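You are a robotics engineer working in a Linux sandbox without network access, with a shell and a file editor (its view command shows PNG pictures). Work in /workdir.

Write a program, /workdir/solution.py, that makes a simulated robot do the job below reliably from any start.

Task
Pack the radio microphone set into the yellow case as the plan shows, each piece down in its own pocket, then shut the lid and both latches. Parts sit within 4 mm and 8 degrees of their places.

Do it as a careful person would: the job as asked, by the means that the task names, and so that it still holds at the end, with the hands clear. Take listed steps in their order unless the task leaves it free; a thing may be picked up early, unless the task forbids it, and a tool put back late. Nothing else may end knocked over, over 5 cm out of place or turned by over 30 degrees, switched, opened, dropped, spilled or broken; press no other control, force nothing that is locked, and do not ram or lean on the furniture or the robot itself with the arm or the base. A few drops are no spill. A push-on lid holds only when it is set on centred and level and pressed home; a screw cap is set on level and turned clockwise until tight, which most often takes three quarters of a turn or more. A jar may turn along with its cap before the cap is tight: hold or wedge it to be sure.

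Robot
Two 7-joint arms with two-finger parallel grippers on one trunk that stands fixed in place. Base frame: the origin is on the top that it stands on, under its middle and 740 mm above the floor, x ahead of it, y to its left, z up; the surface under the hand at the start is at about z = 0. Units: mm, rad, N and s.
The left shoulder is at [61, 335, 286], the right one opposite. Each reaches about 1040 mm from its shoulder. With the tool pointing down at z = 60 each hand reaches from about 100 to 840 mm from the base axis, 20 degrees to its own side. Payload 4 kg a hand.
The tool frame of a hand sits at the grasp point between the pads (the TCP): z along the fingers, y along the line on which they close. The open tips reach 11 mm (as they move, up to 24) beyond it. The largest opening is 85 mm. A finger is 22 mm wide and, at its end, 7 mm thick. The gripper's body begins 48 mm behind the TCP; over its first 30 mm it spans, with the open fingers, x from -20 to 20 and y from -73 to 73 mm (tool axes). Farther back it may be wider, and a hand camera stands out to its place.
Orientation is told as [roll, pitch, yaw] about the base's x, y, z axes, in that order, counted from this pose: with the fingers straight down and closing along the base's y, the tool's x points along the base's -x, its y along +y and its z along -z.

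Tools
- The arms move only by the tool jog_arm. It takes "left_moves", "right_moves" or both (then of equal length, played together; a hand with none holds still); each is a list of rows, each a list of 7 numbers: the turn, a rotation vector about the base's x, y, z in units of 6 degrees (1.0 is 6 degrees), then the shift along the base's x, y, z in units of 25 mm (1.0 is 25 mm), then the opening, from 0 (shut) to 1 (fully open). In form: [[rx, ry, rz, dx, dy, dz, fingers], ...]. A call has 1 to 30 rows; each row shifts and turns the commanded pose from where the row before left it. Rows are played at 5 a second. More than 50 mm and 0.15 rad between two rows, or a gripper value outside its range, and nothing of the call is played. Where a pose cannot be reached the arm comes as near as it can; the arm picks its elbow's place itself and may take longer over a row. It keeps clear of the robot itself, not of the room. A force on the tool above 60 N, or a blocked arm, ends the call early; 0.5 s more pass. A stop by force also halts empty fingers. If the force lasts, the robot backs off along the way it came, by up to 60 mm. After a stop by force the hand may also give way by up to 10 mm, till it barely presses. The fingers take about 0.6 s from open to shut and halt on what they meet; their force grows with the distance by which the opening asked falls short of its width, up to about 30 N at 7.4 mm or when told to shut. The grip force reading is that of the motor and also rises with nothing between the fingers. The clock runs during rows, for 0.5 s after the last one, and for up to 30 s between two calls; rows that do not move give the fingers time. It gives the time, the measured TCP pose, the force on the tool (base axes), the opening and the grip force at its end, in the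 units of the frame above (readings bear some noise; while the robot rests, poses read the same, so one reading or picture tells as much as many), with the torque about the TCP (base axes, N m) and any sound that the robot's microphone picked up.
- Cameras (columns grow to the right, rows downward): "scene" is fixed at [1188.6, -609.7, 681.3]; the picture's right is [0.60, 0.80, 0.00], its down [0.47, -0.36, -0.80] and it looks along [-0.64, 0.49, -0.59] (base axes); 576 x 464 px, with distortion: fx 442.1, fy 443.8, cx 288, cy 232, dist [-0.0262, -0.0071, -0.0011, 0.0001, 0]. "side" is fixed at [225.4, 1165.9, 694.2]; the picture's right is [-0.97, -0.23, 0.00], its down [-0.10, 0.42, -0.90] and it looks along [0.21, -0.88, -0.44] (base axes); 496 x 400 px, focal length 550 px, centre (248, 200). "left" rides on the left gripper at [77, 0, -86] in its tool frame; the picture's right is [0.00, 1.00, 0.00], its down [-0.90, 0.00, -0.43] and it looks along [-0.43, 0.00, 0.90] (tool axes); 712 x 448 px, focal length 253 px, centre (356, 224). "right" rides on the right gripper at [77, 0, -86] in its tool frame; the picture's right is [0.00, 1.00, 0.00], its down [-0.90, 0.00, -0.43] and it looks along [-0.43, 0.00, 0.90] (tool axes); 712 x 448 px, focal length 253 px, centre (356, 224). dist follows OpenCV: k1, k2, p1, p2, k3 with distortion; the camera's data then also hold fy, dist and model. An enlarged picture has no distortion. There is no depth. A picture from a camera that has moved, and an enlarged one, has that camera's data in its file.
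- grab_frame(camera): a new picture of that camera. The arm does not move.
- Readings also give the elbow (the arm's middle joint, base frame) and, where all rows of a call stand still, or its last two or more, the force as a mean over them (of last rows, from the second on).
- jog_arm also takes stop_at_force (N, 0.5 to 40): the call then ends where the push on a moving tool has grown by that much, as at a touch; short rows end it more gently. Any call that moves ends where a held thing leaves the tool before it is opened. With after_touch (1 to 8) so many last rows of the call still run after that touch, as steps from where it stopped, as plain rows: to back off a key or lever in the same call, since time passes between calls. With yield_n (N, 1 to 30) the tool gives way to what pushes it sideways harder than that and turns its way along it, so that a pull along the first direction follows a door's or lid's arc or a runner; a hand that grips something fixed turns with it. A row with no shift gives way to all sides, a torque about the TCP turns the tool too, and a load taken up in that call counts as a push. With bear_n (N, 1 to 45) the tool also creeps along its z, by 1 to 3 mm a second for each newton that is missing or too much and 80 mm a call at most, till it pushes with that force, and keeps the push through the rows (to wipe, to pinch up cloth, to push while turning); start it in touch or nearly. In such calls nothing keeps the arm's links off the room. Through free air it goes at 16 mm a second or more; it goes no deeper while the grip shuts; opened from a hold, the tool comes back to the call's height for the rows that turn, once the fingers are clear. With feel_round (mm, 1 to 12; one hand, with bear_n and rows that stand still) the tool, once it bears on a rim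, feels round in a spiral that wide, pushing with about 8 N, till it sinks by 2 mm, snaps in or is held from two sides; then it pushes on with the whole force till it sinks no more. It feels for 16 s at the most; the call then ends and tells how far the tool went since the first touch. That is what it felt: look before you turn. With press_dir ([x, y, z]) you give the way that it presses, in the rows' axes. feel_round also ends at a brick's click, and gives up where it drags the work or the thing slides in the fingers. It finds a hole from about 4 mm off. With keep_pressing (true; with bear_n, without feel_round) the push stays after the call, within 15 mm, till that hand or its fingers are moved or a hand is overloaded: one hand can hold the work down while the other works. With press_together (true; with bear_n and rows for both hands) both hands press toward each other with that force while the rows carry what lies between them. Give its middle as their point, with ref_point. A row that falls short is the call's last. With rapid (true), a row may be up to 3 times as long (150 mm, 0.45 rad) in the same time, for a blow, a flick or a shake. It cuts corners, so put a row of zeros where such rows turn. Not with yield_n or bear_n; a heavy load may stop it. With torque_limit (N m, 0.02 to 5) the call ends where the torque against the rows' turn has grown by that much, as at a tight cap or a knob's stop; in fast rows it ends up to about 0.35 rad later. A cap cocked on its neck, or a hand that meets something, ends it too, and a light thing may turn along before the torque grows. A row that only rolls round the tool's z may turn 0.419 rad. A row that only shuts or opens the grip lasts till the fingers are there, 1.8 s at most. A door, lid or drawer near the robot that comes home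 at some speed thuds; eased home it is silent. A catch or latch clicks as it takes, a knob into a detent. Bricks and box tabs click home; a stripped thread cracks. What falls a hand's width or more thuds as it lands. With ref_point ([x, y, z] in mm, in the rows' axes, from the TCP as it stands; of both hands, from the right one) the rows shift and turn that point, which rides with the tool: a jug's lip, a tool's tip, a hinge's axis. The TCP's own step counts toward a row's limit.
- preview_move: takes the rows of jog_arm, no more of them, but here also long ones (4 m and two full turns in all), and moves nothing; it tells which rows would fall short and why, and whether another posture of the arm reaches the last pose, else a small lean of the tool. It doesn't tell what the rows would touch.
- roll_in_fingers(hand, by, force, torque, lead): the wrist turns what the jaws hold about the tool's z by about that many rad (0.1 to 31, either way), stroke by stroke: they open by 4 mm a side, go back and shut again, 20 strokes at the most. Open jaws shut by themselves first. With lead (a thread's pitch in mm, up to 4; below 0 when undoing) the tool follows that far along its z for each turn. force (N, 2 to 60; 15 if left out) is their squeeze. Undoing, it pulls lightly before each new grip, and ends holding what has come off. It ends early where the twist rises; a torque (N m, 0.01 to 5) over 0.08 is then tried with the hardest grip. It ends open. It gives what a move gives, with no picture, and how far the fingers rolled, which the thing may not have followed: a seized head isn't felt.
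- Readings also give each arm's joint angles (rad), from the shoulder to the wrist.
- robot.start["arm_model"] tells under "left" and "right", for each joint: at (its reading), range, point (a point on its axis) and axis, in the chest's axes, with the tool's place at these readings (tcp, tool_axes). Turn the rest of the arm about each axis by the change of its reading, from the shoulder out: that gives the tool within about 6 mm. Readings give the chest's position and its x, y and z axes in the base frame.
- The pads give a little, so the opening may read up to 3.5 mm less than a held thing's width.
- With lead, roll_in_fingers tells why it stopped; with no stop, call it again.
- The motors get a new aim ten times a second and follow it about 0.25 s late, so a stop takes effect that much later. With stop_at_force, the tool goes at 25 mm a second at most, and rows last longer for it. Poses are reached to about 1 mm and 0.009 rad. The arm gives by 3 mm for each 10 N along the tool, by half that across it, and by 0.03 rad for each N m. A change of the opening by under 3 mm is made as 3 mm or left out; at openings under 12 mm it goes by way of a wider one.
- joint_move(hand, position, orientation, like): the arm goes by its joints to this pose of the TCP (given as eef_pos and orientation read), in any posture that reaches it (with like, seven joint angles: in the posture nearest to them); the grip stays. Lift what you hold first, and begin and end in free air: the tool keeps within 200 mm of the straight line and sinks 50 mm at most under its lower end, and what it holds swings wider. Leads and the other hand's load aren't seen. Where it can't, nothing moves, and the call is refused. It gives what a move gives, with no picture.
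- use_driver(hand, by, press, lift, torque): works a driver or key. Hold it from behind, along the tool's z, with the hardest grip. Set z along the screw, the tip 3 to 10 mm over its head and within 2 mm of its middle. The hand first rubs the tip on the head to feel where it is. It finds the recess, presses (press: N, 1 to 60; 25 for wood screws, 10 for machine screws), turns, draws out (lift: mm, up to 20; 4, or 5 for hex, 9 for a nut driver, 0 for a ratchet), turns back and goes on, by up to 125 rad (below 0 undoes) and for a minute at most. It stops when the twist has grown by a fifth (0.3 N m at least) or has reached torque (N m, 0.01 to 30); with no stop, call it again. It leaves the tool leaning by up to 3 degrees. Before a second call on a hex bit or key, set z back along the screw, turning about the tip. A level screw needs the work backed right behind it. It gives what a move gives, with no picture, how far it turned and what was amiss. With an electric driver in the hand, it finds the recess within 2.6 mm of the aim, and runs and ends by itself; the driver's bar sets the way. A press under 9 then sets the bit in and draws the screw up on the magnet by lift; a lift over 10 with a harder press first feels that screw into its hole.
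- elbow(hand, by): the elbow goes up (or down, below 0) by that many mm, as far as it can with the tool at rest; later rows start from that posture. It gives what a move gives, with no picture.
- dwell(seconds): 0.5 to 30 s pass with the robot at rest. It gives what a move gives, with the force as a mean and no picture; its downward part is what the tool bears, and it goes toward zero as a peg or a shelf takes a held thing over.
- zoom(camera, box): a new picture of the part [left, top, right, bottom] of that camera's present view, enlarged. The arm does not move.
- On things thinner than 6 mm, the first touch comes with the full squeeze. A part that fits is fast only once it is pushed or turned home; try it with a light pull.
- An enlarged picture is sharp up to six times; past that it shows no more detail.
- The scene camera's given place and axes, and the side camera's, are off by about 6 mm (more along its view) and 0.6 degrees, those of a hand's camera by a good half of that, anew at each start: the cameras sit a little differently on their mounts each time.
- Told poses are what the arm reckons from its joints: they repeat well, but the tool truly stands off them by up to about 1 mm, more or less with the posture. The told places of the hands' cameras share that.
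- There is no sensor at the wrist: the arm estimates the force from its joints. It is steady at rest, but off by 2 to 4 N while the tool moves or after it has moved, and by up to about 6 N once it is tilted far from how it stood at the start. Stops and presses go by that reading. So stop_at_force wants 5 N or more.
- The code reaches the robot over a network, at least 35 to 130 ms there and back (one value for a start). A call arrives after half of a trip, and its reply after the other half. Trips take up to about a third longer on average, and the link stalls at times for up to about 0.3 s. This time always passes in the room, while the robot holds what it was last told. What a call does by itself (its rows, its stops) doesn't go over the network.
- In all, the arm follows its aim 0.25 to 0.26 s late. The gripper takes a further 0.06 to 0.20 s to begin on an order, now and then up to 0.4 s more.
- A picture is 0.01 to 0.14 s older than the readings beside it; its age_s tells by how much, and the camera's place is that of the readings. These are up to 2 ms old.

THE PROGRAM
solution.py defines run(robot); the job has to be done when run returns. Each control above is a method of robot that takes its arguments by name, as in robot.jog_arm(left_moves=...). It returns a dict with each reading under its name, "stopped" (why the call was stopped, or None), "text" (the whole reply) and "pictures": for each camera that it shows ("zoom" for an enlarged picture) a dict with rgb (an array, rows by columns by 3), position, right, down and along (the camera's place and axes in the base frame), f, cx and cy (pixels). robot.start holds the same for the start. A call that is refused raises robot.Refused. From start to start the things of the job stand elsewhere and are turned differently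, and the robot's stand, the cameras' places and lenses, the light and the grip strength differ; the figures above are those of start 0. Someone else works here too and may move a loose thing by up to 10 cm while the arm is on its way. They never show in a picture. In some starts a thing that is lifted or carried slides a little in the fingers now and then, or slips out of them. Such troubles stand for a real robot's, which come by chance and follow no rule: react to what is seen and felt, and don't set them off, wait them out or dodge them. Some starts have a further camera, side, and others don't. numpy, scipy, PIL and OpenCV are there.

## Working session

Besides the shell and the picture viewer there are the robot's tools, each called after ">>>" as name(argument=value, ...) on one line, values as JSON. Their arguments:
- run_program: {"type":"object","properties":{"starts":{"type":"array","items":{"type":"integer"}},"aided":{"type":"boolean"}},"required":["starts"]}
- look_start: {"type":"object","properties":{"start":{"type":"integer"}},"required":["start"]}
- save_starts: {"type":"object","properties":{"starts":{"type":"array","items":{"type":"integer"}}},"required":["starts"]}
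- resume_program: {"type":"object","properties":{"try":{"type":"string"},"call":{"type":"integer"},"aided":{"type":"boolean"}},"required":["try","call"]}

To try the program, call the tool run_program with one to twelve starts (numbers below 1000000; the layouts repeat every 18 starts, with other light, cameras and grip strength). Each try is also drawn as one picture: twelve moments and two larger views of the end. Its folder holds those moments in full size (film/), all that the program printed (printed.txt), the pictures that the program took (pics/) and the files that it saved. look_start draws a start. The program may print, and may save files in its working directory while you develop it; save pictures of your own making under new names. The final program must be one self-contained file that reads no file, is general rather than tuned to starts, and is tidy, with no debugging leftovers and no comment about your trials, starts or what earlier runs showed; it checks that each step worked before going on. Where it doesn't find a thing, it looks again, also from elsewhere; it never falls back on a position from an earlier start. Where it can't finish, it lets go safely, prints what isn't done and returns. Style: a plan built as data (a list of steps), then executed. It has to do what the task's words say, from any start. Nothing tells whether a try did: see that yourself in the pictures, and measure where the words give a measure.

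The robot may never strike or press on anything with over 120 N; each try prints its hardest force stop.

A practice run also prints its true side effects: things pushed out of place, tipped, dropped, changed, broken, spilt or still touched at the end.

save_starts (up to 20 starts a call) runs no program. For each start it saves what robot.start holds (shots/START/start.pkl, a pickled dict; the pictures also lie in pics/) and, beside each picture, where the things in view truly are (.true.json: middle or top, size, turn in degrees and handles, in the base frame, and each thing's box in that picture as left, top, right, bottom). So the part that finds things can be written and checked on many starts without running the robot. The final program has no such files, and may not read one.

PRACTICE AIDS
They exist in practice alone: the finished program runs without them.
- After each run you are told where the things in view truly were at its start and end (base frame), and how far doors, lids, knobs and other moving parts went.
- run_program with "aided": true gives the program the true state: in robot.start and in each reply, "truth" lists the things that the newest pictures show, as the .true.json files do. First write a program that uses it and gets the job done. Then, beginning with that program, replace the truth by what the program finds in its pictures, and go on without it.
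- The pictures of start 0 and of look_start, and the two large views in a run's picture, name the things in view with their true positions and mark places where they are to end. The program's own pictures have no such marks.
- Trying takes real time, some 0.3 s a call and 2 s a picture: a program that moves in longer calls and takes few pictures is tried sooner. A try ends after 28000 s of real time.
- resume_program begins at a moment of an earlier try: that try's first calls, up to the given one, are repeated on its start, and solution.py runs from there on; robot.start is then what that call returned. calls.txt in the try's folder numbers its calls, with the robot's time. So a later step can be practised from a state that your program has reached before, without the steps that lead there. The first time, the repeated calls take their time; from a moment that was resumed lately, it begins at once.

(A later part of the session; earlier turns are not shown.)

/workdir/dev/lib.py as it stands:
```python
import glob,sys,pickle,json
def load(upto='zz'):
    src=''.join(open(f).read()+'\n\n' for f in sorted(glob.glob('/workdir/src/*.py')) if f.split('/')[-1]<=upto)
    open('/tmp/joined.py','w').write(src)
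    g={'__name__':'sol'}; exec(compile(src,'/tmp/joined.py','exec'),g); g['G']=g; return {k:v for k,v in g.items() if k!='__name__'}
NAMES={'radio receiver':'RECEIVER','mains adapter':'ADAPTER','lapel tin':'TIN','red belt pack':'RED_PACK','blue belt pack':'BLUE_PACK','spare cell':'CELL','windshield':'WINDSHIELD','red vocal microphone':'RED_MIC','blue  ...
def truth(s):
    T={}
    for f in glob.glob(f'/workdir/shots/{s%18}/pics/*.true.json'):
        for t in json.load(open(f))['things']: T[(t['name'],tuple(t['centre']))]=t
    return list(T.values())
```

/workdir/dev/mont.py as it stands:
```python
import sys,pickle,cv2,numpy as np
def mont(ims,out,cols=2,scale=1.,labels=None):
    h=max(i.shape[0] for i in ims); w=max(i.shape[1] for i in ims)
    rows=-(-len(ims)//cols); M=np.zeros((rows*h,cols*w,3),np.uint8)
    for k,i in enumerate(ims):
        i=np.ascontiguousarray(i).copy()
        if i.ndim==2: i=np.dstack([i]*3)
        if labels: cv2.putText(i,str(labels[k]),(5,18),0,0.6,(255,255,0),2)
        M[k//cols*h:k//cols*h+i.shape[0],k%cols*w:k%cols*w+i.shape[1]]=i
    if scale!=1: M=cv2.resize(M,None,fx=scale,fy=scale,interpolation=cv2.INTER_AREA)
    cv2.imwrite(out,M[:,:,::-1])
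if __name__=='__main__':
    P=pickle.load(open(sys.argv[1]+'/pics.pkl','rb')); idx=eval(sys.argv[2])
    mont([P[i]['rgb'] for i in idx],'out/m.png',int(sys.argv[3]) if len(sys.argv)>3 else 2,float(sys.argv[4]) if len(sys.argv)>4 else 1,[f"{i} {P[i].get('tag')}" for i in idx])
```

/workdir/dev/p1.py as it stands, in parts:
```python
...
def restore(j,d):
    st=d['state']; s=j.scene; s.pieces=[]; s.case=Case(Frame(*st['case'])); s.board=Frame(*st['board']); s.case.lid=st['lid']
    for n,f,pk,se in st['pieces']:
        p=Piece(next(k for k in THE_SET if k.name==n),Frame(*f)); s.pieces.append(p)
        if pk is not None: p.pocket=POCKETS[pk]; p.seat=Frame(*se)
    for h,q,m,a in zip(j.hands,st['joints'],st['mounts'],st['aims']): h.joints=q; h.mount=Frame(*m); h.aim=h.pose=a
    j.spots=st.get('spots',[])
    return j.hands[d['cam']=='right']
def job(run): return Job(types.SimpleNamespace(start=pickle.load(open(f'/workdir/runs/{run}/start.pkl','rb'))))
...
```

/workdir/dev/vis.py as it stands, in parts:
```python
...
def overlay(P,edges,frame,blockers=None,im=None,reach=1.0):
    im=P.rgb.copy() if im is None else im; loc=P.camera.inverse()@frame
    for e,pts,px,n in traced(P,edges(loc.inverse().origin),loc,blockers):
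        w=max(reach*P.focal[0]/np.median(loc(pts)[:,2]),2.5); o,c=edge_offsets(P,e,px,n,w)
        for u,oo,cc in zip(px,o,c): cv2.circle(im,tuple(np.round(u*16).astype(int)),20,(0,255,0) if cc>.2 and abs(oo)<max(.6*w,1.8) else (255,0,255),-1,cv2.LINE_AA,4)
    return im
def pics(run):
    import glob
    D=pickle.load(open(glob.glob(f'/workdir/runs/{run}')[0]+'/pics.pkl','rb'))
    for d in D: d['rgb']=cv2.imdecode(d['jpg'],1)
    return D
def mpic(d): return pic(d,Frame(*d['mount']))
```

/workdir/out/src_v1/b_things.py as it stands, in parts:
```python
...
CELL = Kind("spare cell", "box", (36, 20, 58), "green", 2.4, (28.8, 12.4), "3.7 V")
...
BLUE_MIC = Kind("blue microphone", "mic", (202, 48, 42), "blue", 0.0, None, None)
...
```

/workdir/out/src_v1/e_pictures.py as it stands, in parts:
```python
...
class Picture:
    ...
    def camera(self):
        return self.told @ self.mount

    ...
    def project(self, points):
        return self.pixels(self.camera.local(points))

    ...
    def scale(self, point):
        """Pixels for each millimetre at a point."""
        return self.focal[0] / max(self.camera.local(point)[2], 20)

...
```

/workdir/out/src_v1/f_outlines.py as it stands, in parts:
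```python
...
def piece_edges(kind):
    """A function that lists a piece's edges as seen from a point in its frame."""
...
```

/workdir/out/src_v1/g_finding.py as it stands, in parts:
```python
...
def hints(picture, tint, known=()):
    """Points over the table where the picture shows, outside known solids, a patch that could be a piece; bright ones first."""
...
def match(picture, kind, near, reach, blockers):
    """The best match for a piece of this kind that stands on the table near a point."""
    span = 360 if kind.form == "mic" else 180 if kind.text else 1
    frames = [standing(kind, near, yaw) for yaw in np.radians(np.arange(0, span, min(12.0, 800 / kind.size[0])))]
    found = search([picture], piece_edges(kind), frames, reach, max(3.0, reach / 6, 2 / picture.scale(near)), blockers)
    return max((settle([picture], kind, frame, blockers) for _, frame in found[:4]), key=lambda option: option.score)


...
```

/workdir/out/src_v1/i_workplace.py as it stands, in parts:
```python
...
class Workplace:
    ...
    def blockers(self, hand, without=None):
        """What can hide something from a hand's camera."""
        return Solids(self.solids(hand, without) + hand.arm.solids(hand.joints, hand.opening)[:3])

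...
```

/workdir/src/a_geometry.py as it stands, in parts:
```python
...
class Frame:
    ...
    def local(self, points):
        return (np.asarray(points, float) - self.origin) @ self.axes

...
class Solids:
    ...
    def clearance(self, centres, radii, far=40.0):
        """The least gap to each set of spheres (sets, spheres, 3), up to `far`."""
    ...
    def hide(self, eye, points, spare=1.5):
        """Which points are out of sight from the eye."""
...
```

```bash
cd /workdir; cat src/g_finding.py src/b_things.py
```

```text
# ---------------------------------------------------------------- finding things in pictures

Match = namedtuple("Match", "score frame shown")
SURE, LIKELY, FAINT = 0.5, 0.35, 0.3    # scores of a match: believed, worth a closer look, and enough where it is expected
BEYOND_DOUBT = 0.62                     # the score of a match that needs no second try, however the piece lies
LEGIBLE = 0.45                          # the score of a print that is believed


def hints(picture, tint, known=()):
    """Points over the table where the picture shows, outside known solids, a patch that could be a piece; bright ones first."""
    light, view = picture.channel("light"), picture.open_view().copy()
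    for solid in known:
        corners = picture.camera.local(solid.frame(lattice(*np.outer(solid.half + 2, (-1, 1)))))
        if corners[:, 2].min() > 10:
            cv2.fillConvexPoly(view, cv2.convexHull(picture.pixels(corners).astype(np.int32)), 0)
    if tint == "pale":
        grey = picture.colours().min(2) > 0.7 * picture.colours().max(2)
        masks = [grey & (light > level) for level in np.arange(0, -1.2, -0.08)]
    else:
        masks = [picture.channel(tint) > 0.35]
    points = []
    for mask in masks:
        mask = cv2.morphologyEx((mask * view).astype(np.uint8), cv2.MORPH_CLOSE, np.ones((3, 3), np.uint8))
        count, labels, stats, centres = cv2.connectedComponentsWithStats(mask)
        for index in range(1, count):
            point = picture.on_level(centres[index], 55 if tint == "pale" else 30)[0]
            scale, (width, height, area) = picture.scale(point), stats[index, 2:]
            if area < max(130 * scale ** 2, 14, 0.2 * width * height) or max(width, height) > 220 * scale:
                continue
            if tint == "pale":
                gap = cv2.distanceTransform((labels != index).astype(np.uint8), cv2.DIST_L2, 3)
                if np.median(light[gap == 0]) - np.percentile(light[(gap > 2) & (gap < 4 + 18 * scale)], 88) < 0.1:
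                    continue
            if unit(picture.camera.origin - point)[2] > 0.45 and all(np.linalg.norm(point - other) > 14 for other in points):
                points.append(point)
    return points


def judge(picture, edges, frame, blockers):
    """How well the picture shows a thing at a frame, and what share of its edges is in view."""
    listed = edges(frame.local(picture.camera.origin))
    count = sum(len(points) for _, points, _, _ in traced(picture, listed, picture.camera.inverse() @ frame, blockers))
    return Match(search([picture], edges, [frame], 0, 1.0, blockers)[0][0], frame, count / sum(len(edge.points) for edge in listed))


def settle(pictures, kind, frame, blockers, spread=(4, 4, 0, 0, 0, 0.12)):
    """A piece's frame fitted to pictures; spread is along and about the base's axes."""
    edges = piece_edges(kind)

    def moved(change):
        return Frame(frame.origin + change[:3], spin(change[3:]) @ frame.axes)

    def sight(picture):
        camera = picture.camera.inverse()
        return Sight(picture, edges, lambda change: camera @ moved(change), blockers)

    found = moved(fit([sight(picture) for picture in pictures], np.maximum(spread, 1e-6)).change)
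    scores, _, shown = zip(*(judge(picture, edges, found, blockers) for picture in pictures))
    return Match(np.mean(scores), found, np.mean(shown))


def standing(kind, point, yaw):
    return Frame.flat(*point[:2], yaw) @ rests(kind)[0][0]


def match(picture, kind, near, reach, blockers):
    """The best match for a piece of this kind that stands on the table near a point."""
    span = 360 if kind.form == "mic" else 180 if kind.text else 1
    frames = [standing(kind, near, yaw) for yaw in np.radians(np.arange(0, span, min(12.0, 800 / kind.size[0])))]
    found = search([picture], piece_edges(kind), frames, reach, max(3.0, reach / 6, 2 / picture.scale(near)), blockers)
    return max((settle([picture], kind, frame, blockers) for _, frame in found[:4]), key=lambda option: option.score)


def match_fallen(pictures, kind, near, known, movable):
    """The best match, in pictures from several sides, for a piece that lies near a point in whatever way."""
    edges, blockers, skin = piece_edges(kind), Solids(known), Piece(kind, Frame()).skin()
    to_floor = (POCKET_FLOOR - FOAM_TOP) * UP
    firm = Solids(solid._replace(frame=solid.frame.shifted(to_floor)) if solid.name == "foam" else solid
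                  for solid in known if solid.name not in movable)
    dice = np.random.default_rng(0)

    def merit(score, frame, tolerance):
        """A score, less for sinking into things that it cannot have pushed aside."""
        return score + 0.04 * min(firm.clearance(frame(skin[:, :3])[None], skin[:, 3])[0] + tolerance, 0)

    attitudes = [turn(yaw=yaw) @ rest.axes for rest, _ in rests(kind) for yaw in np.radians(range(0, 360, 12))]
    attitudes += list(Rotation.random(300 if kind.form == "round" else 900, 0).as_matrix())
    frames = [Frame(near, axes) for axes in attitudes]
    for step, reach in ((7, 28), (4, 12), (2.5, 5)):
        found = sorted(search(pictures, edges, frames, reach, step, blockers, reach), key=lambda pair: -merit(*pair, step + 2))
        frames = [Frame(frame.origin, spin(dice.normal(0, size * step, 3)) @ frame.axes) for _, frame in found[:30] for size in np.linspace(0, 0.025, 8)]
    options = [settle(pictures, kind, frame, blockers, (3, 3, 3, 0.08, 0.08, 0.08)) for _, frame in found[:10]]
    return max((option._replace(score=merit(option.score, option.frame, 4)) for option in options), key=lambda option: option.score)


def ink(image):
    """The print in a picture of a label, cropped and at a standard size, with mean 0 and norm 1."""
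    rows, columns = (np.flatnonzero(np.sort(image, axis=axis).take(-2, axis=axis) > 0.45 * image.max()) for axis in (1, 0))
    if min(len(rows), len(columns)) < 4:
        return np.zeros((16, 64))
    image = cv2.resize(image[rows[0]:rows[-1] + 1, columns[0]:columns[-1] + 1], (64, 16), interpolation=cv2.INTER_AREA)
    image = cv2.GaussianBlur(image, (0, 0), 1.3)
    return (image - image.mean()) / max(np.linalg.norm(image - image.mean()), 1e-6)


def read_label(picture, kind, frame):
    """How well a piece's print matches as the frame stands, and turned half round."""
    length, width = np.subtract(kind.label or (58, 20), 2.5)
    x, y = np.meshgrid(np.arange(-length / 2, length / 2, 0.25), np.arange(width / 2, -width / 2, -0.25))
    face = sample(picture.colours(), picture.project(frame(np.dstack([x, y, np.full_like(x, kind.size[2] / 2)])))).max(2)
    seen = ink(np.maximum(np.percentile(face, 75) - face, 0))
    sheet = Image.new("L", (400, 80))
    ImageDraw.Draw(sheet).text((10, 5), kind.text, 255, ImageFont.load_default(48), stroke_width=1)
    printed = ink(np.asarray(sheet, np.float32))
    return (seen * printed).sum(), (seen[::-1, ::-1] * printed).sum()


def oriented(pictures, kind, frame):
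    """Of the frames that give a piece the same outline, the one that its print, or the lack of it, tells."""
    def legibility(option):
        facing = [picture for picture in pictures if unit(option.local(picture.camera.origin))[2] > 0.35]
        return max((read_label(picture, kind, option)[0] for picture in facing), default=LEGIBLE)

    if kind.form == "mic":
        return Frame(frame.origin, turn(pitch=-np.arcsin(frame.axes[2, 0]), yaw=frame.yaw))
    if not kind.text:
        return frame
    twins = lattice([0], range(0, 360, 6)) if kind.form == "round" else lattice([0, 180], [0, 180])
    return max((frame @ Frame(axes=turn(roll, 0, yaw)) for roll, yaw in np.radians(twins)), key=legibility)


def see_held(picture, kind, gripped):
    """How a piece lies in the fingers, as a match in the tool's frame; it may have slid or swung from where it was gripped."""
    edges, camera, tool = piece_edges(kind), picture.camera.inverse(), picture.tool
    down = unit(-tool.axes[2] * (1, 0, 1))
    axes = np.c_[np.cross((0, 1, 0), down), (0, 1, 0), down]
    squash = min(picture.opening / kind.size[1], 1) if kind is WINDSHIELD else 1
    pivot = np.array([0, 0, tip_reach(picture.opening) - 8])

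    def fitted(slide, swing):
        def moved(change):
            return nudge(np.r_[pivot + axes @ (change[:3] + slide * UP), change[3:6] + (0, swing, 0)]) @ gripped.shifted(-pivot)

        def seen(change):
            return tool @ Frame(axes=np.diag([1, squash + change[6], 1])) @ moved(change)

        sight = Sight(picture, edges, lambda change: camera @ seen(change), None)
        change = fit([sight], (1.3, 0.8, 2.5, 0.008, 0.015, 0.008, 0.06)).change
        found = judge(picture, edges, seen(change), None)._replace(frame=moved(change))
        return found.score - 0.012 * np.linalg.norm(found.frame.origin - gripped.origin) - 0.1 * bool(swing), found

    options = [fitted(slide, 0) for slide in range(0, 21, 5)]
    if kind is not WINDSHIELD and max(found.score for _, found in options) < SURE:
        options += [fitted(slide, swing) for slide in (0, 6, 12) for swing in np.radians(range(-50, 51, 4))]
    return max(options, key=lambda option: option[0])[1]


def match_plan(picture, around, reach):
    """The best match for the plan's board: by its colours, and by how much of its drawing then fits."""
    score, board = locate([picture], board_marks(), around, reach)
    board, found = refine(picture, sheet_edges, board, (10, 10, 0, 0, 0, 0.05), reaches=(12, 8, 5, 3))
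    return Match(min(score, 0.8 * found.support), board, 1.0)


def latch_angle(picture, case, x):
    """(score, angle) at which a picture best shows a latch: by its outline, with none of the case's yellow inside."""
    shifts, top = np.outer(np.arange(-4, 5), case.axes[:, 0]), lattice((-10, 0, 10), range(-24, 3, 2), [60])

    def score(frame):
        return shift_scores(picture, latch_edges, frame, shifts, 1.5).max() - sample(picture.channel("yellow"), picture.project(frame(top))).mean()

    return max((score(case @ latch_frame(x, angle)), angle) for angle in np.radians(range(-3, 74)))


def calibrate(case, pictures):
    """The case's frame, each camera's true seat and the fit, from each hand's pictures of the empty case."""
    edges = open_case_edges(POCKETS)
    spread, sights = [8, 8, 0.03] + [3, 3, 4, 0.005, 0.005, 0.005] * len(pictures), []

    def sight(picture, mount, stray):
        def place(change):
            camera = picture.told.shifted(change[stray:stray + 3]) @ nudge(change[mount:mount + 6])
            return camera.inverse() @ case @ Frame.flat(*change[:3])
        return Sight(picture, edges, place, None)

    for index, own in enumerate(pictures):
        for picture in own:
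            sights.append(sight(picture, 3 + 6 * index, len(spread)))
            spread += [0.5, 0.5, 0.5]
    found = fit(sights, spread, (10, 7, 5, 3, 2, 1.2, 1))
    mounts = [nudge(found.change[3 + 6 * index:9 + 6 * index]) for index in range(len(pictures))]
    return case @ Frame.flat(*found.change[:3]), mounts, found
# ---------------------------------------------------------------- the set, the case, the plan and the stand
# Case frame: origin on the table under the case's middle, x along the hinge, -y toward the latches.
# Piece frame: origin in the piece's middle, z up and x along its print (a microphone's head at +x).

FOAM_TOP, POCKET_FLOOR, CHANNEL_FLOOR, RIM = 46.0, 26.0, 39.0, 62.0
LID_OPEN, LATCH_OPEN = np.radians(100), np.radians(70)
LID_DEPTH = 48.0
LATCHES = {"left": -100.0, "right": 100.0}     # where they sit along the front
SHEET_LEAN = np.radians(60.5)
MIC_RADIUS = 15.0
MIC_ROLLS = np.radians([15, -15])     # its twelve-sided body lies still in the channel only when rolled onto a flat

Kind = namedtuple("Kind", "name form size tint bevel label text")
RECEIVER = Kind("receiver", "box", (140, 42, 64), "pale", 3.0, (60, 16), "RECEIVER")
ADAPTER = Kind("mains adapter", "box", (70, 36, 56), "pale", 3.0, None, "12 V")
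RED_PACK = Kind("red belt pack", "box", (58, 22, 66), "red", 2.6, (46.4, 13.6), "PACK 1")
BLUE_PACK = Kind("blue belt pack", "box", (58, 22, 66), "blue", 2.6, (46.4, 13.6), "PACK 2")
CELL = Kind("spare cell", "box", (36, 20, 58), "green", 2.4, (28.8, 12.4), "3.7 V")
TIN = Kind("lapel tin", "round", (42, 42, 52), "gold", 0.0, (28.5, 14), "LAPEL")
WINDSHIELD = Kind("windshield", "round", (42, 42, 60), "orange", 0.0, None, None)
RED_MIC = Kind("red microphone", "mic", (202, 48, 42), "red", 0.0, None, None)
BLUE_MIC = Kind("blue microphone", "mic", (202, 48, 42), "blue", 0.0, None, None)
THE_SET = [RED_MIC, BLUE_MIC, RED_PACK, BLUE_PACK, CELL, CELL, WINDSHIELD, WINDSHIELD, RECEIVER, ADAPTER, TIN]

Pocket = namedtuple("Pocket", "name kinds x y yaw")
POCKETS = [
    Pocket("rear microphone pocket", (RED_MIC, BLUE_MIC), -41.1, -30.2, np.pi),
    Pocket("front microphone pocket", (BLUE_MIC, RED_MIC), 41.1, -84.2, 0.0),
    Pocket("right windshield pocket", (WINDSHIELD,), 118.2, -30.2, 0.0),
    Pocket("left windshield pocket", (WINDSHIELD,), -118.2, -84.2, 0.0),
    Pocket("adapter pocket", (ADAPTER,), 46.1, 76.0, 0.0),
    Pocket("tin pocket", (TIN,), 120.3, 76.0, 0.0),
    Pocket("receiver pocket", (RECEIVER,), -75.2, 76.0, 0.0),
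    Pocket("outer cell pocket", (CELL,), 108.3, 22.0, 0.0),
    Pocket("inner cell pocket", (CELL,), 42.1, 22.0, 0.0),
    Pocket("outer belt pack pocket", (RED_PACK, BLUE_PACK), -112.2, 22.0, 0.0),
    Pocket("inner belt pack pocket", (BLUE_PACK, RED_PACK), -34.1, 22.0, 0.0),
]


def seat(pocket):
    """Where a piece sits in its pocket, in the case frame."""
    kind = pocket.kinds[0]
    height = CHANNEL_FLOOR + MIC_RADIUS - 0.5 if kind.form == "mic" else POCKET_FLOOR + kind.size[2] / 2
    return Frame.flat(pocket.x, pocket.y, pocket.yaw, height)


def is_seated(frame, place):
    """Whether a piece that is seen at a frame lies at its place; lower than that it cannot be."""
    return np.linalg.norm(np.maximum(frame.origin - place.origin, (-np.inf, -np.inf, 0))) < 4


def rests(kind):
    """Each way in which a piece can rest on the table: its frame there, and the quarter turns that stand it up."""
    length, width, height = kind.size
    if kind.form == "mic":
        return [(Frame((0, 0, 19), turn(pitch=-0.039)), 0)]
    ways = [(height, 0, 0, 0), (length, 0, 90, 1), (length, 0, -90, 1), (height, 180, 0, 2)]
    ways += [(width, roll, 0, 1 if length <= WIDEST_GRIP else 2) for roll in (90, -90) if kind.form == "box"]
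    return [(Frame((0, 0, tall / 2), turn(*np.radians([roll, pitch]))), turns) for tall, roll, pitch, turns in ways]


class Piece:
    def __init__(self, kind, frame):
        self.kind, self.frame = kind, frame
        self.pocket = self.seat = None
        self.touches = 0    # how often the fingers met something on their way to it; each asks for more room

    @property
    def turns(self):
        """The quarter turns that stand it up; 3 if it lies on other things."""
        lean, height = np.arccos(np.clip(self.frame.axes[2, 2], -1, 1)), self.frame.origin[2]
        return next((turns for frame, turns in rests(self.kind)
                     if abs(np.arccos(frame.axes[2, 2]) - lean) < 0.1 and abs(frame.origin[2] - height) < 4), 3)

    def solids(self):
        name, half = self.kind.name, np.array(self.kind.size) / 2
        if self.kind.form == "mic":
            return [rod(name, *self.frame([(x0, 0, 0), (x1, 0, 0)]), radius)
                    for x0, x1, radius in ((-101, 49, MIC_RADIUS), (49, 61, 24), (61, 101, 20))]
        return [block(name, self.frame, -half, half, self.kind.form == "round")]

    def skin(self):
        """Small spheres spread over the piece, in its own frame."""
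        spheres = []
        for solid in Piece(self.kind, Frame()).solids():
            grid = np.array(list(itertools.product(*(np.linspace(-1, 1, int(half // 12) + 2) for half in solid.half))))
            if solid.round:
                grid[:, :2] /= np.maximum(np.linalg.norm(grid[:, :2], axis=1, keepdims=True), 1)
            spheres.append(np.c_[solid.frame(grid * (solid.half - 3)), np.full(len(grid), 3.0)])
        return np.concatenate(spheres)

    def gap(self, other):
        return Solids(other.solids()).clearance(self.frame(self.skin()[:, :3])[None], 3.0)[0]


def lid_frame(angle):
    return Frame((0, 125, RIM), turn(roll=-angle))


def latch_frame(x, angle):
    return Frame((x, -131, 22), turn(roll=angle))


class Case:
    def __init__(self, frame):
        self.frame = frame
        self.lid = LID_OPEN
        self.latches = dict.fromkeys(LATCHES.values(), LATCH_OPEN)
        self.clicked = set()    # the latches that were heard to take

    def holds(self, points):
        """Which points lie over the tray."""
        return (np.abs(self.frame.local(points)[..., :2]) < (165, 125)).all(-1)

    def solids(self):
        base, lid = self.frame, self.frame @ lid_frame(self.lid)
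        out = [block("foam", base, (-165, -125, 0), (165, 125, FOAM_TOP - 2)),
               block("lid", lid, (-168, -253, 33), (168, 0, LID_DEPTH + 4)),
               block("lid", lid, (-125, -257, 0), (125, -250, 16)),
               block("tab", lid, (-35, -278, 22), (35, -250, 30))]
        for x0, y0, x1, y1 in ((-165, -125, 165, -118), (-165, 118, 165, 125), (-165, -125, -158, 125), (158, -125, 165, 125)):
            out.append(block("wall", base, (x0, y0, 0), (x1, y1, RIM)))
            out.append(block("lid", lid, (x0, y0 - 125, 0), (x1, y1 - 125, LID_DEPTH)))
        for x, angle in self.latches.items():
            out.append(block("latch", base @ latch_frame(x, angle), (-18, -25, 0), (18, 3, 60)))
            out.append(block("ribs", base, (x - 28, -137, 0), (x + 28, -125, RIM)))
        return out


def sheet_frame(board):
    """The plan's sheet: origin in the middle of its lower edge, y up its face."""
    return board @ Frame((0, -96.5, 0), turn(roll=SHEET_LEAN))


def on_sheet(points):
    """Where the plan draws points of the case, in the board's frame."""
    return sheet_frame(Frame())(np.asarray(points, float) * (1.09, 0.92, 0) + (0, 150, 0))


def board_solids(board):
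    return [block("plan", sheet_frame(board), (-213, 0, -12), (213, 303, 3)),
            block("plan", board, (-213, -20, 0), (213, 100, 130)),
            block("plan", board, (-213, 30, 0), (213, 70, 240))]


TABLE = block("table", Frame(), (-2000, -2000, -100), (2000, 2000, 0))
MAST = [rod("mast", (-10, 0, 0), (-10, 0, 120), 50),
        block("mast", Frame(), (-112, -27, 98), (82, 27, 122)),
        rod("mast", (0, 0, 120), (-170, 0, 900), 24)]


class Scene:
    """What is known of the things on the table."""

    def __init__(self):
        self.case = self.board = None
        self.pieces = []

    def solids(self, without=None):
        out = [TABLE, *MAST]
        out += self.case.solids() if self.case else []
        out += board_solids(self.board) if self.board else []
        for piece in self.pieces:
            if piece.pocket:
                piece.frame = self.case.frame @ piece.seat
            if piece is not without:
                out += piece.solids()
        return out
```

```bash
cd /workdir/dev; cat p1.py; cat show3.py; cat vis.py | head -30; cat base.py
```

```text
from vis import *
import types
ims=[];names=[]
def restore(j,d):
    st=d['state']; s=j.scene; s.pieces=[]; s.case=Case(Frame(*st['case'])); s.board=Frame(*st['board']); s.case.lid=st['lid']
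    for n,f,pk,se in st['pieces']:
        p=Piece(next(k for k in THE_SET if k.name==n),Frame(*f)); s.pieces.append(p)
        if pk is not None: p.pocket=POCKETS[pk]; p.seat=Frame(*se)
    for h,q,m,a in zip(j.hands,st['joints'],st['mounts'],st['aims']): h.joints=q; h.mount=Frame(*m); h.aim=h.pose=a
    j.spots=st.get('spots',[])
    return j.hands[d['cam']=='right']
def job(run): return Job(types.SimpleNamespace(start=pickle.load(open(f'/workdir/runs/{run}/start.pkl','rb'))))
if __name__=='__main__':
  for run in sys.argv[1:]:
    D=pics(run); j=job(run)
    for i,d in enumerate(D):
        if d['tag']!='survey' or len(d['state']['pieces'])<9 or i<30: continue
        h=restore(j,d); P=mpic(d)
        for kind in set(j.missing()):
            if kind.tint not in('pale','gold'): continue
            T=[t for t in d['truth'] if globals().get(NAMES.get(t['name'],'')) is kind]
            alike = [solid for piece in j.scene.pieces if kind.tint in ("pale", piece.kind.tint) for solid in piece.solids()]
            if kind is TIN: alike += [solid for solid in j.scene.case.solids() if solid.name != "foam"]
            pts=hints(P,kind.tint,alike+board_solids(j.scene.board)); im=P.rgb.copy()
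            for k,q in enumerate(pts): u=P.project(q).astype(int); cv2.putText(im,str(k),tuple(u),0,.8,(255,0,255),2); cv2.circle(im,tuple(u),3,(255,0,255),-1)
            for t in T: cv2.circle(im,tuple(P.project(np.array(t['centre'])).astype(int)),9,(0,255,0),2)
            ims.append(im); names.append(f'{run[-2:]} {i} {kind.name}')
    del D
  print(len(ims)); mont(ims[:12],'/workdir/out/m.png',3,.75,names[:12])
# show3.py RUN:idx,idx RUN:idx ... ; full pictures
from vis import *
ims=[];names=[]
for a in sys.argv[1:]:
    r,ix=a.split(':'); D=pics(r)
    for i in eval('['+ix+']'): ims.append(D[i]['rgb']); names.append(f"{r[-2:]} #{i} {D[i]['tag']}")
mont(ims,'/workdir/out/m.png',2,1,names)
import sys; sys.path.insert(0,'/workdir/dev')
from lib import *
import time
globals().update(load())
from mont import mont
def pic(p,mount=None):
    return Picture(p,mount,Frame(p['tcp'],p['R']) if 'tcp' in p else None,p.get('opening'))
def overlay(P,edges,frame,blockers=None,im=None,reach=1.0):
    im=P.rgb.copy() if im is None else im; loc=P.camera.inverse()@frame
    for e,pts,px,n in traced(P,edges(loc.inverse().origin),loc,blockers):
        w=max(reach*P.focal[0]/np.median(loc(pts)[:,2]),2.5); o,c=edge_offsets(P,e,px,n,w)
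        for u,oo,cc in zip(px,o,c): cv2.circle(im,tuple(np.round(u*16).astype(int)),20,(0,255,0) if cc>.2 and abs(oo)<max(.6*w,1.8) else (255,0,255),-1,cv2.LINE_AA,4)
    return im
def pics(run):
    import glob
    D=pickle.load(open(glob.glob(f'/workdir/runs/{run}')[0]+'/pics.pkl','rb'))
    for d in D: d['rgb']=cv2.imdecode(d['jpg'],1)
    return D
def mpic(d): return pic(d,Frame(*d['mount']))
import numpy as np, pickle, time, os
from scipy.spatial.transform import Rotation as Rot
R0=np.diag([-1.,1.,-1.])
def rz(a): return Rot.from_rotvec([0,0,a]).as_matrix()
def ry(a): return Rot.from_rotvec([0,a,0]).as_matrix()
def rx(a): return Rot.from_rotvec([a,0,0]).as_matrix()
def ori2R(o): return Rot.from_euler('xyz',o).as_matrix()@R0
def R2ori(R): return Rot.from_matrix(R@R0).as_euler('xyz')
def tool(yaw,pitch=0.): return rz(np.radians(yaw))@ry(np.radians(pitch))@R0
class B:
    def __init__(s,robot):
        s.r=robot; s.last=dict(robot.start); s.op={'left':1.,'right':1.}; s.pics=[]; s.cmd={h:s.pose(h) for h in('left','right')}
    def upd(s,d):
        s.last.update(d); return d
    def pose(s,h): return np.array(s.last[h+'_eef_pos'],float),ori2R(s.last[h+'_orientation'])
    def move(s,h,p,R=None,op=None,step=45,**kw):
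        p0,Ra=s.cmd[h]
        if R is None: R=Ra
        if op is not None: s.op[h]=op
        d=np.array(p,float)-p0; w=Rot.from_matrix(R@Ra.T).as_rotvec()
        n=int(max(1,np.ceil(np.linalg.norm(d)/step),np.ceil(np.linalg.norm(w)/0.14)))
        rows=[list(map(float,list(w/n/np.radians(6))+list(d/n/25)+[s.op[h]]))]*n
        while rows:
            r=s.upd(s.r.jog_arm(**{h+'_moves':rows[:30]},**kw)); rows=rows[30:]
            if r['stopped']: print('STOP',r['stopped']); break
        p1,R1=s.pose(h); s.cmd[h]=(p1,R1) if r['stopped'] else (np.array(p,float),R)
        print('move',h,np.round(p,1),'err',(p1-p).round(1),np.degrees(Rot.from_matrix(R1@R.T).as_rotvec()).round(2),'F',s.last[h+'_contact_force'],'t',s.last['time_s'])
        return r
    def grab(s,c,box=None,tag=''):
        r=s.r.grab_frame(camera=c) if box is None else s.r.zoom(camera=c,box=box)
        p=dict(list(r['pictures'].values())[0]); p['cam']=c; p['tag']=tag; p['box']=box
        if c in('left','right'): p['tcp'],p['R']=s.pose(c); p['opening']=s.last[c+'_opening']
        p['truth']=r.get('truth')
        s.pics.append(p); return r
    def save(s): pickle.dump(s.pics,open('pics.pkl','wb'))
    def zoom(s,h,tag,X,z):
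        p,R=s.pose(h); d=R.T@(np.array(X,float)-p)-[77,0,-86]
        u=np.array([d[1],d@[-.903,0,-.43]])/(d@[-.43,0,.903])*253+[356,224]; w=np.array([356,224])/z
        u=np.clip(u,w,[712,448]-w); s.grab(h,[float(x) for x in np.r_[u-w,u+w]],tag)
```

```bash
cd /workdir/dev; cat > q1.py <<'E'
from p1 import *
run='027_start113'; D=pics(run); j=job(run); T=np.array([438.,117,29])
ims=[];names=[]
for i,d in enumerate(D):
    if d['tag'] not in('survey',): continue
    h=restore(j,d); P=mpic(d)
    u=P.project(T)
    if not(0<u[0]<712 and 0<u[1]<448) or P.camera.local(T)[2]<0: continue
    bl=j.blockers(h)
    pts=[p for p in hints(P,'green') if np.linalg.norm((p-T)[:2])<60]
    print(i,u.round(),'scale',round(float(P.scale(T)),2),[(p.round(),bl.clearance(p[None,None],0)[0].round(),bl.hide(P.camera.origin,p[None])[0]) for p in pts],[ (round(m.score,2),round(m.shown,2),m.frame.origin.round()) for m in [match(P,CELL,p,20,bl) for p in pts]])
    x,y=u.astype(int); im=np.pad(P.rgb,((60,60),(60,60),(0,0)))[y:y+120,x:x+120]
    ims.append(cv2.resize(im,(360,360),interpolation=cv2.INTER_CUBIC)); names.append(str(i))
mont(ims[:12],'/workdir/out/m.png',4,1,names[:12])
E
python q1.py
```

```text
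8 [119. 110.] scale 0.68 [(array([441., 112.,  30.]), np.float32(30.0), np.False_)] [(np.float64(0.7), np.float64(1.0), array([439., 114.,  29.]))]
18 [243.   6.] scale 0.94 [(array([431., 119.,  30.]), np.float32(-11.0), np.True_)] [(np.float64(0.56), np.float64(0.23), array([437., 116.,  29.]))]
24 [611. 263.] scale 0.48 [(array([437., 111.,  30.]), np.float32(-3.0), np.True_)] [(np.float64(0.56), np.float64(0.7), array([437., 109.,  29.]))]
25 [314. 293.] scale 0.59 [(array([445., 114.,  30.]), np.float32(1.0), np.False_)] [(np.float64(0.61), np.float64(1.0), array([439., 114.,  29.]))]
26 [614. 233.] scale 0.62 [(array([433., 118.,  30.]), np.float32(-11.0), np.True_)] [(np.float64(0.45), np.float64(0.57), array([436., 119.,  29.]))]
29 [395. 171.] scale 0.6 [(array([433., 116.,  30.]), np.float32(-9.0), np.True_)] [(np.float64(0.57), np.float64(0.67), array([437., 116.,  29.]))]
30 [660. 378.] scale 0.57 [] []
31 [156.  84.] scale 0.6 [(array([441., 112.,  30.]), np.float32(-1.0), np.False_)] [(np.float64(0.61), np.float64(0.84), array([439., 114.,  29.]))]
32 [387. 345.] scale 0.52 [(array([432., 118.,  30.]), np.float32(-11.0), np.True_)] [(np.float64(0.48), np.float64(0.58), array([429., 117.,  29.]))]
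34 [614. 243.] scale 0.61 [(array([432., 117.,  30.]), np.float32(-11.0), np.True_)] [(np.float64(0.46), np.float64(0.57), array([435., 119.,  29.]))]
36 [262. 260.] scale 0.68 [(array([445., 116.,  30.]), np.float32(-1.0), np.True_)] [(np.float64(0.82), np.float64(0.67), array([440., 116.,  29.]))]
37 [330. 170.] scale 0.62 [(array([433., 115.,  30.]), np.float32(-9.0), np.True_)] [(np.float64(0.55), np.float64(0.58), array([436., 115.,  29.]))]
38 [219. 409.] scale 0.52 [] []
39 [ 66. 174.] scale 0.57 [(array([437., 117.,  30.]), np.float32(-7.0), np.True_)] [(np.float64(0.6), np.float64(0.67), array([436., 115.,  29.]))]
40 [591. 259.] scale 0.66 [(array([433., 118.,  30.]), np.float32(-11.0), np.True_)] [(np.float64(0.45), np.float64(0.57), array([436., 119.,  29.]))]
41 [158. 273.] scale 0.55 [(array([440., 110.,  30.]), np.float32(-0.0), np.False_)] [(np.float64(0.62), np.float64(0.84), array([438., 113.,  29.]))]
43 [545. 368.] scale 0.65 [] []
44 [213. 185.] scale 0.58 [(array([444., 112.,  30.]), np.float32(1.0), np.False_)] [(np.float64(0.7), np.float64(1.0), array([439., 115.,  29.]))]
45 [306. 114.] scale 0.7 [(array([440., 113.,  30.]), np.float32(-3.0), np.True_)] [(np.float64(0.81), np.float64(0.82), array([437., 115.,  29.]))]
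46 [234. 355.] scale 0.39 [] []
47 [588. 339.] scale 0.61 [] []
48 [ 42. 157.] scale 0.68 [(array([440., 112.,  30.]), np.float32(-2.0), np.True_)] [(np.float64(0.56), np.float64(0.78), array([438., 113.,  29.]))]
49 [454. 242.] scale 0.57 [(array([439., 123.,  30.]), np.float32(-6.0), np.True_)] [(np.float64(0.59), np.float64(0.75), array([440., 118.,  29.]))]
52 [617. 205.] scale 0.62 [(array([433., 121.,  30.]), np.float32(-10.0), np.True_)] [(np.float64(0.45), np.float64(0.55), array([432., 121.,  29.]))]
```

View /workdir/out/m.png

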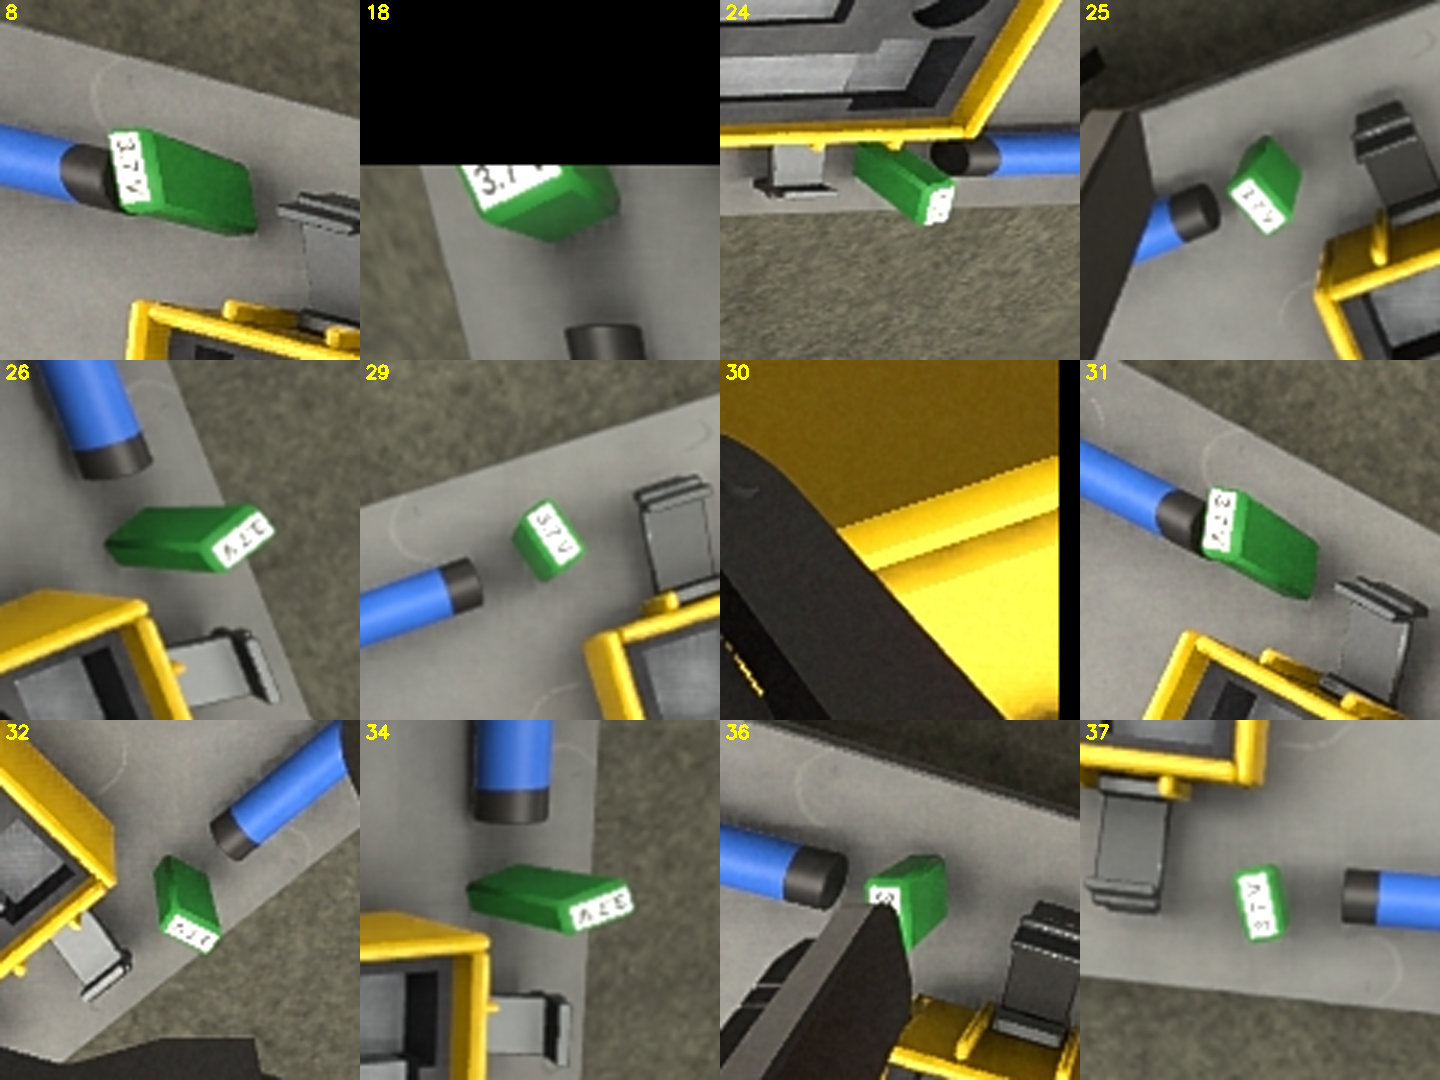

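```bash
cd /workdir/dev; cat ../src/f_outlines.py | sed -n 1,110p; cat > q2.py <<'E'
from p1 import *
run='027_start113'; D=pics(run); j=job(run)
d=D[11]; h=restore(j,d); P=mpic(d); bl=j.blockers(h)
ims=[]
for near,reach in(((364,176,19),12),((330,211,19),12),((347,193,19),40)):
    m=match(P,BLUE_MIC,np.array(near,float),reach,bl); print(m.score,m.shown,m.frame.origin,np.degrees(m.frame.yaw)); ims.append(overlay(P,piece_edges(BLUE_MIC),m.frame,bl))
d=D[8]; h=restore(j,d); P=mpic(d); bl=j.blockers(h); im=P.rgb.copy()
for p in hints(P,'blue'):
    m=match(P,BLUE_MIC,p,30,bl); print(p.round(),m.score,m.shown,m.frame.origin,np.degrees(m.frame.yaw)); im=overlay(P,piece_edges(BLUE_MIC),m.frame,bl,im)
ims.append(im)
mont(ims,'/workdir/out/m.png',2,1,list('abcd'))
E
python q2.py
```

```text
# ---------------------------------------------------------------- how the things look

def loop_edge(corners, channel, sense, spacing=3.0, trim=1.2):
    """Points along a closed convex loop, clear of the corners of its longer sides."""
    corners = np.array(corners, float)
    points, along = [], []
    for a, b in zip(corners, np.roll(corners, -1, axis=0)):
        length = np.linalg.norm(b - a)
        if length > 1:
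            count = max(int((length - 2 * trim) / spacing), 1)
            points.append(a + np.outer(trim + (np.arange(count) + 0.5) / count * (length - 2 * trim), (b - a) / length))
            along.append(np.tile((b - a) / length, (count, 1)))
    points = np.concatenate(points)
    return Edge(points, np.concatenate(along), unit(points - corners.mean(0)), channel, sense)


def only(edge, keep, **changes):
    return edge._replace(points=edge.points[keep], along=edge.along[keep], outward=edge.outward[keep], **changes)


def silhouette(vertices, eye, channel, sense, spacing=3.0):
    """The outline of a convex body."""
    seen = rod("", eye, vertices.mean(0), 1).frame.axes.T @ (vertices - eye).T
    hull = cv2.convexHull((1000 * seen[:2] / np.maximum(seen[2], 1)).T.astype(np.float32).copy(), returnPoints=False)
    return loop_edge(vertices[hull.ravel()], channel, sense, spacing)


def bevelled(half, bevel):
    return np.array([np.multiply(signs, half - bevel * (np.arange(3) != axis))
                     for signs in itertools.product((-1, 1), repeat=3) for axis in range(3)])


def lathed(profile):
    """Vertices of a body of revolution from (z, radius) pairs."""
    return np.concatenate([circle(0, 0, z, radius) for z, radius in profile])


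WINDSHIELD_SHAPE = lathed([(-30, 18.9), (-27, 21), (11, 21), (21.8, 18), (28.3, 10.6), (30, 0.5)])
TIN_SHAPE = lathed([(-26, 20.5), (18, 21), (26, 21)])
MIC_BODY = lathed([(-82.3, MIC_RADIUS), (49, MIC_RADIUS)])[:, [2, 0, 1]]
MIC_TAIL = lathed([(-101, MIC_RADIUS), (-82.3, MIC_RADIUS)])[:, [2, 0, 1]]
MIC_HEAD = lathed([(61, 20), (84, 20), (93.5, 17), (99.5, 10), (101, 0.5)])[:, [2, 0, 1]]
MIC_RING = np.concatenate([circle(0, 0, x, 24, 6) for x in (49, 61)])[:, [2, 0, 1]]


def mic_edges(kind, eye):
    body = silhouette(MIC_BODY, eye, kind.tint, 1)
    clear = ~Solids([rod("", (49, 0, 0), (61, 0, 0), 21)]).hide(eye, body.points, spare=0.5)
    edges = [only(body, clear & (np.abs(body.along[:, 0]) > 0.9))]
    for x, side in ((-82.3, -1), (49, 1)):
        rim = loop_edge(circle(0, 0, x, MIC_RADIUS)[:, [2, 0, 1]], kind.tint, 1)
        facing = (unit(eye - rim.points) * rim.outward).sum(1) > 0.25
        if side < 0 or eye[0] < 47:
            edges.append(only(rim._replace(outward=np.tile([side, 0.0, 0.0], (len(rim.points), 1))), facing))
    if eye[0] > 51:
        ring = loop_edge(MIC_RING[:6], kind.tint, -1, spacing=2.0)
        reach = (ring.points - eye) * ((ring.points[:, 2:] - 12) / (eye[2] - ring.points[:, 2:])) + ring.points
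        edges.append(only(ring, (ring.points[:, 2] > 12) & (np.abs(reach[:, 1]) < 9)))
    ring, tail, head = (silhouette(shape, eye, "light", sense, 2.0) for shape, sense in ((MIC_RING, -1), (MIC_TAIL, -1), (MIC_HEAD, 0)))
    return edges + [only(ring, np.abs(ring.points[:, 1]) > 19), only(tail, tail.points[:, 0] < -85), only(head, head.points[:, 0] > 86)]


def piece_edges(kind):
    """A function that lists a piece's edges as seen from a point in its frame."""
    half = np.array(kind.size) / 2

    def edges(eye):
        if kind.form == "mic":
            return mic_edges(kind, eye)
        if kind is WINDSHIELD:
            return [silhouette(WINDSHIELD_SHAPE, eye, kind.tint, 1)]
        if kind is TIN:
            body = silhouette(TIN_SHAPE, eye, kind.tint, 1)
            out = [only(body, body.points[:, 2] < 12), loop_edge(circle(0, 0, half[2], 20.3), "light", 0)]
        elif kind.tint == "pale":
            out = [silhouette(bevelled(half, kind.bevel), eye, "light", 0)]
        else:
            out = [silhouette(bevelled(half, kind.bevel), eye, kind.tint, 1)]
        if unit(eye - half * UP)[2] > 0.3:
            if kind.label:
                label = oblong(0, 0, half[2] + 0.2, *kind.label)
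                channel, sense = ("light", 1) if kind in (TIN, RECEIVER) else (kind.tint, -1)
                out.append(loop_edge(label, channel, sense, 7.0 if kind is RECEIVER else 3.0))
            if kind is RECEIVER:
                out += [loop_edge(circle(x, 0, half[2] + 0.5, 6, 14), "gold", 1) for x in (-54, 54)]
        return out

    return edges


def pocket_rims(pocket):
    """The upper edge of a pocket, in the case frame."""
    kind, frame = pocket.kinds[0], Frame.flat(pocket.x, pocket.y, pocket.yaw, FOAM_TOP)
    if kind.form == "round":
        return [loop_edge(frame(circle(0, 0, 0, kind.size[0] / 2 + 1.5, 32)), "light", 0)]
    if kind.form == "box":
        return [loop_edge(frame(oblong(0, 0, 0, kind.size[0] + 3, kind.size[1] + 3)), "light", 0, 4.0, 2.5)]
    rims = [loop_edge(frame(oblong(x, 0, 0, length, width)), "light", 0, 5.0, 2.5) for x, length, width in ((-27, 152, 33), (76, 54, 51))]
    return [only(rim, np.abs(frame.local(rim.points)[:, 0] - 49) > 1) for rim in rims]


def joined(edges):
    return Edge(*(np.concatenate([edge[i] for edge in edges]) for i in range(3)), edges[0].channel, edges[0].sense)


def steepness(edge, eye):
    """Above 0 where the inner face of a wall that hangs from an edge shows."""
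    inward = np.cross(edge.along, UP)
    inward *= -np.sign((inward * edge.outward).sum(1, keepdims=True))
    return ((eye - edge.points) * inward).sum(1) / np.maximum(eye[2] - edge.points[:, 2], 1)
0.5871321079986436 0.7719298245614035 [364.6453187  175.91246746  19.        ] -43.2922349839056
0.7827299232868588 0.6666666666666666 [330.28001857 208.19110897  19.        ] 137.08909899379046
0.7825096814947969 0.6666666666666666 [330.31156059 208.1554949   19.        ] 137.0961630880877
[352. 187.  30.] 0.6456554882666644 0.7529411764705882 [365.18150183 176.43727421  19.        ] -42.422348042559875
[ 803. -345.   30.] 0.4322675478578818 0.4945652173913043 [ 788.48254859 -357.59022817   19.        ] 39.44277248692585
```

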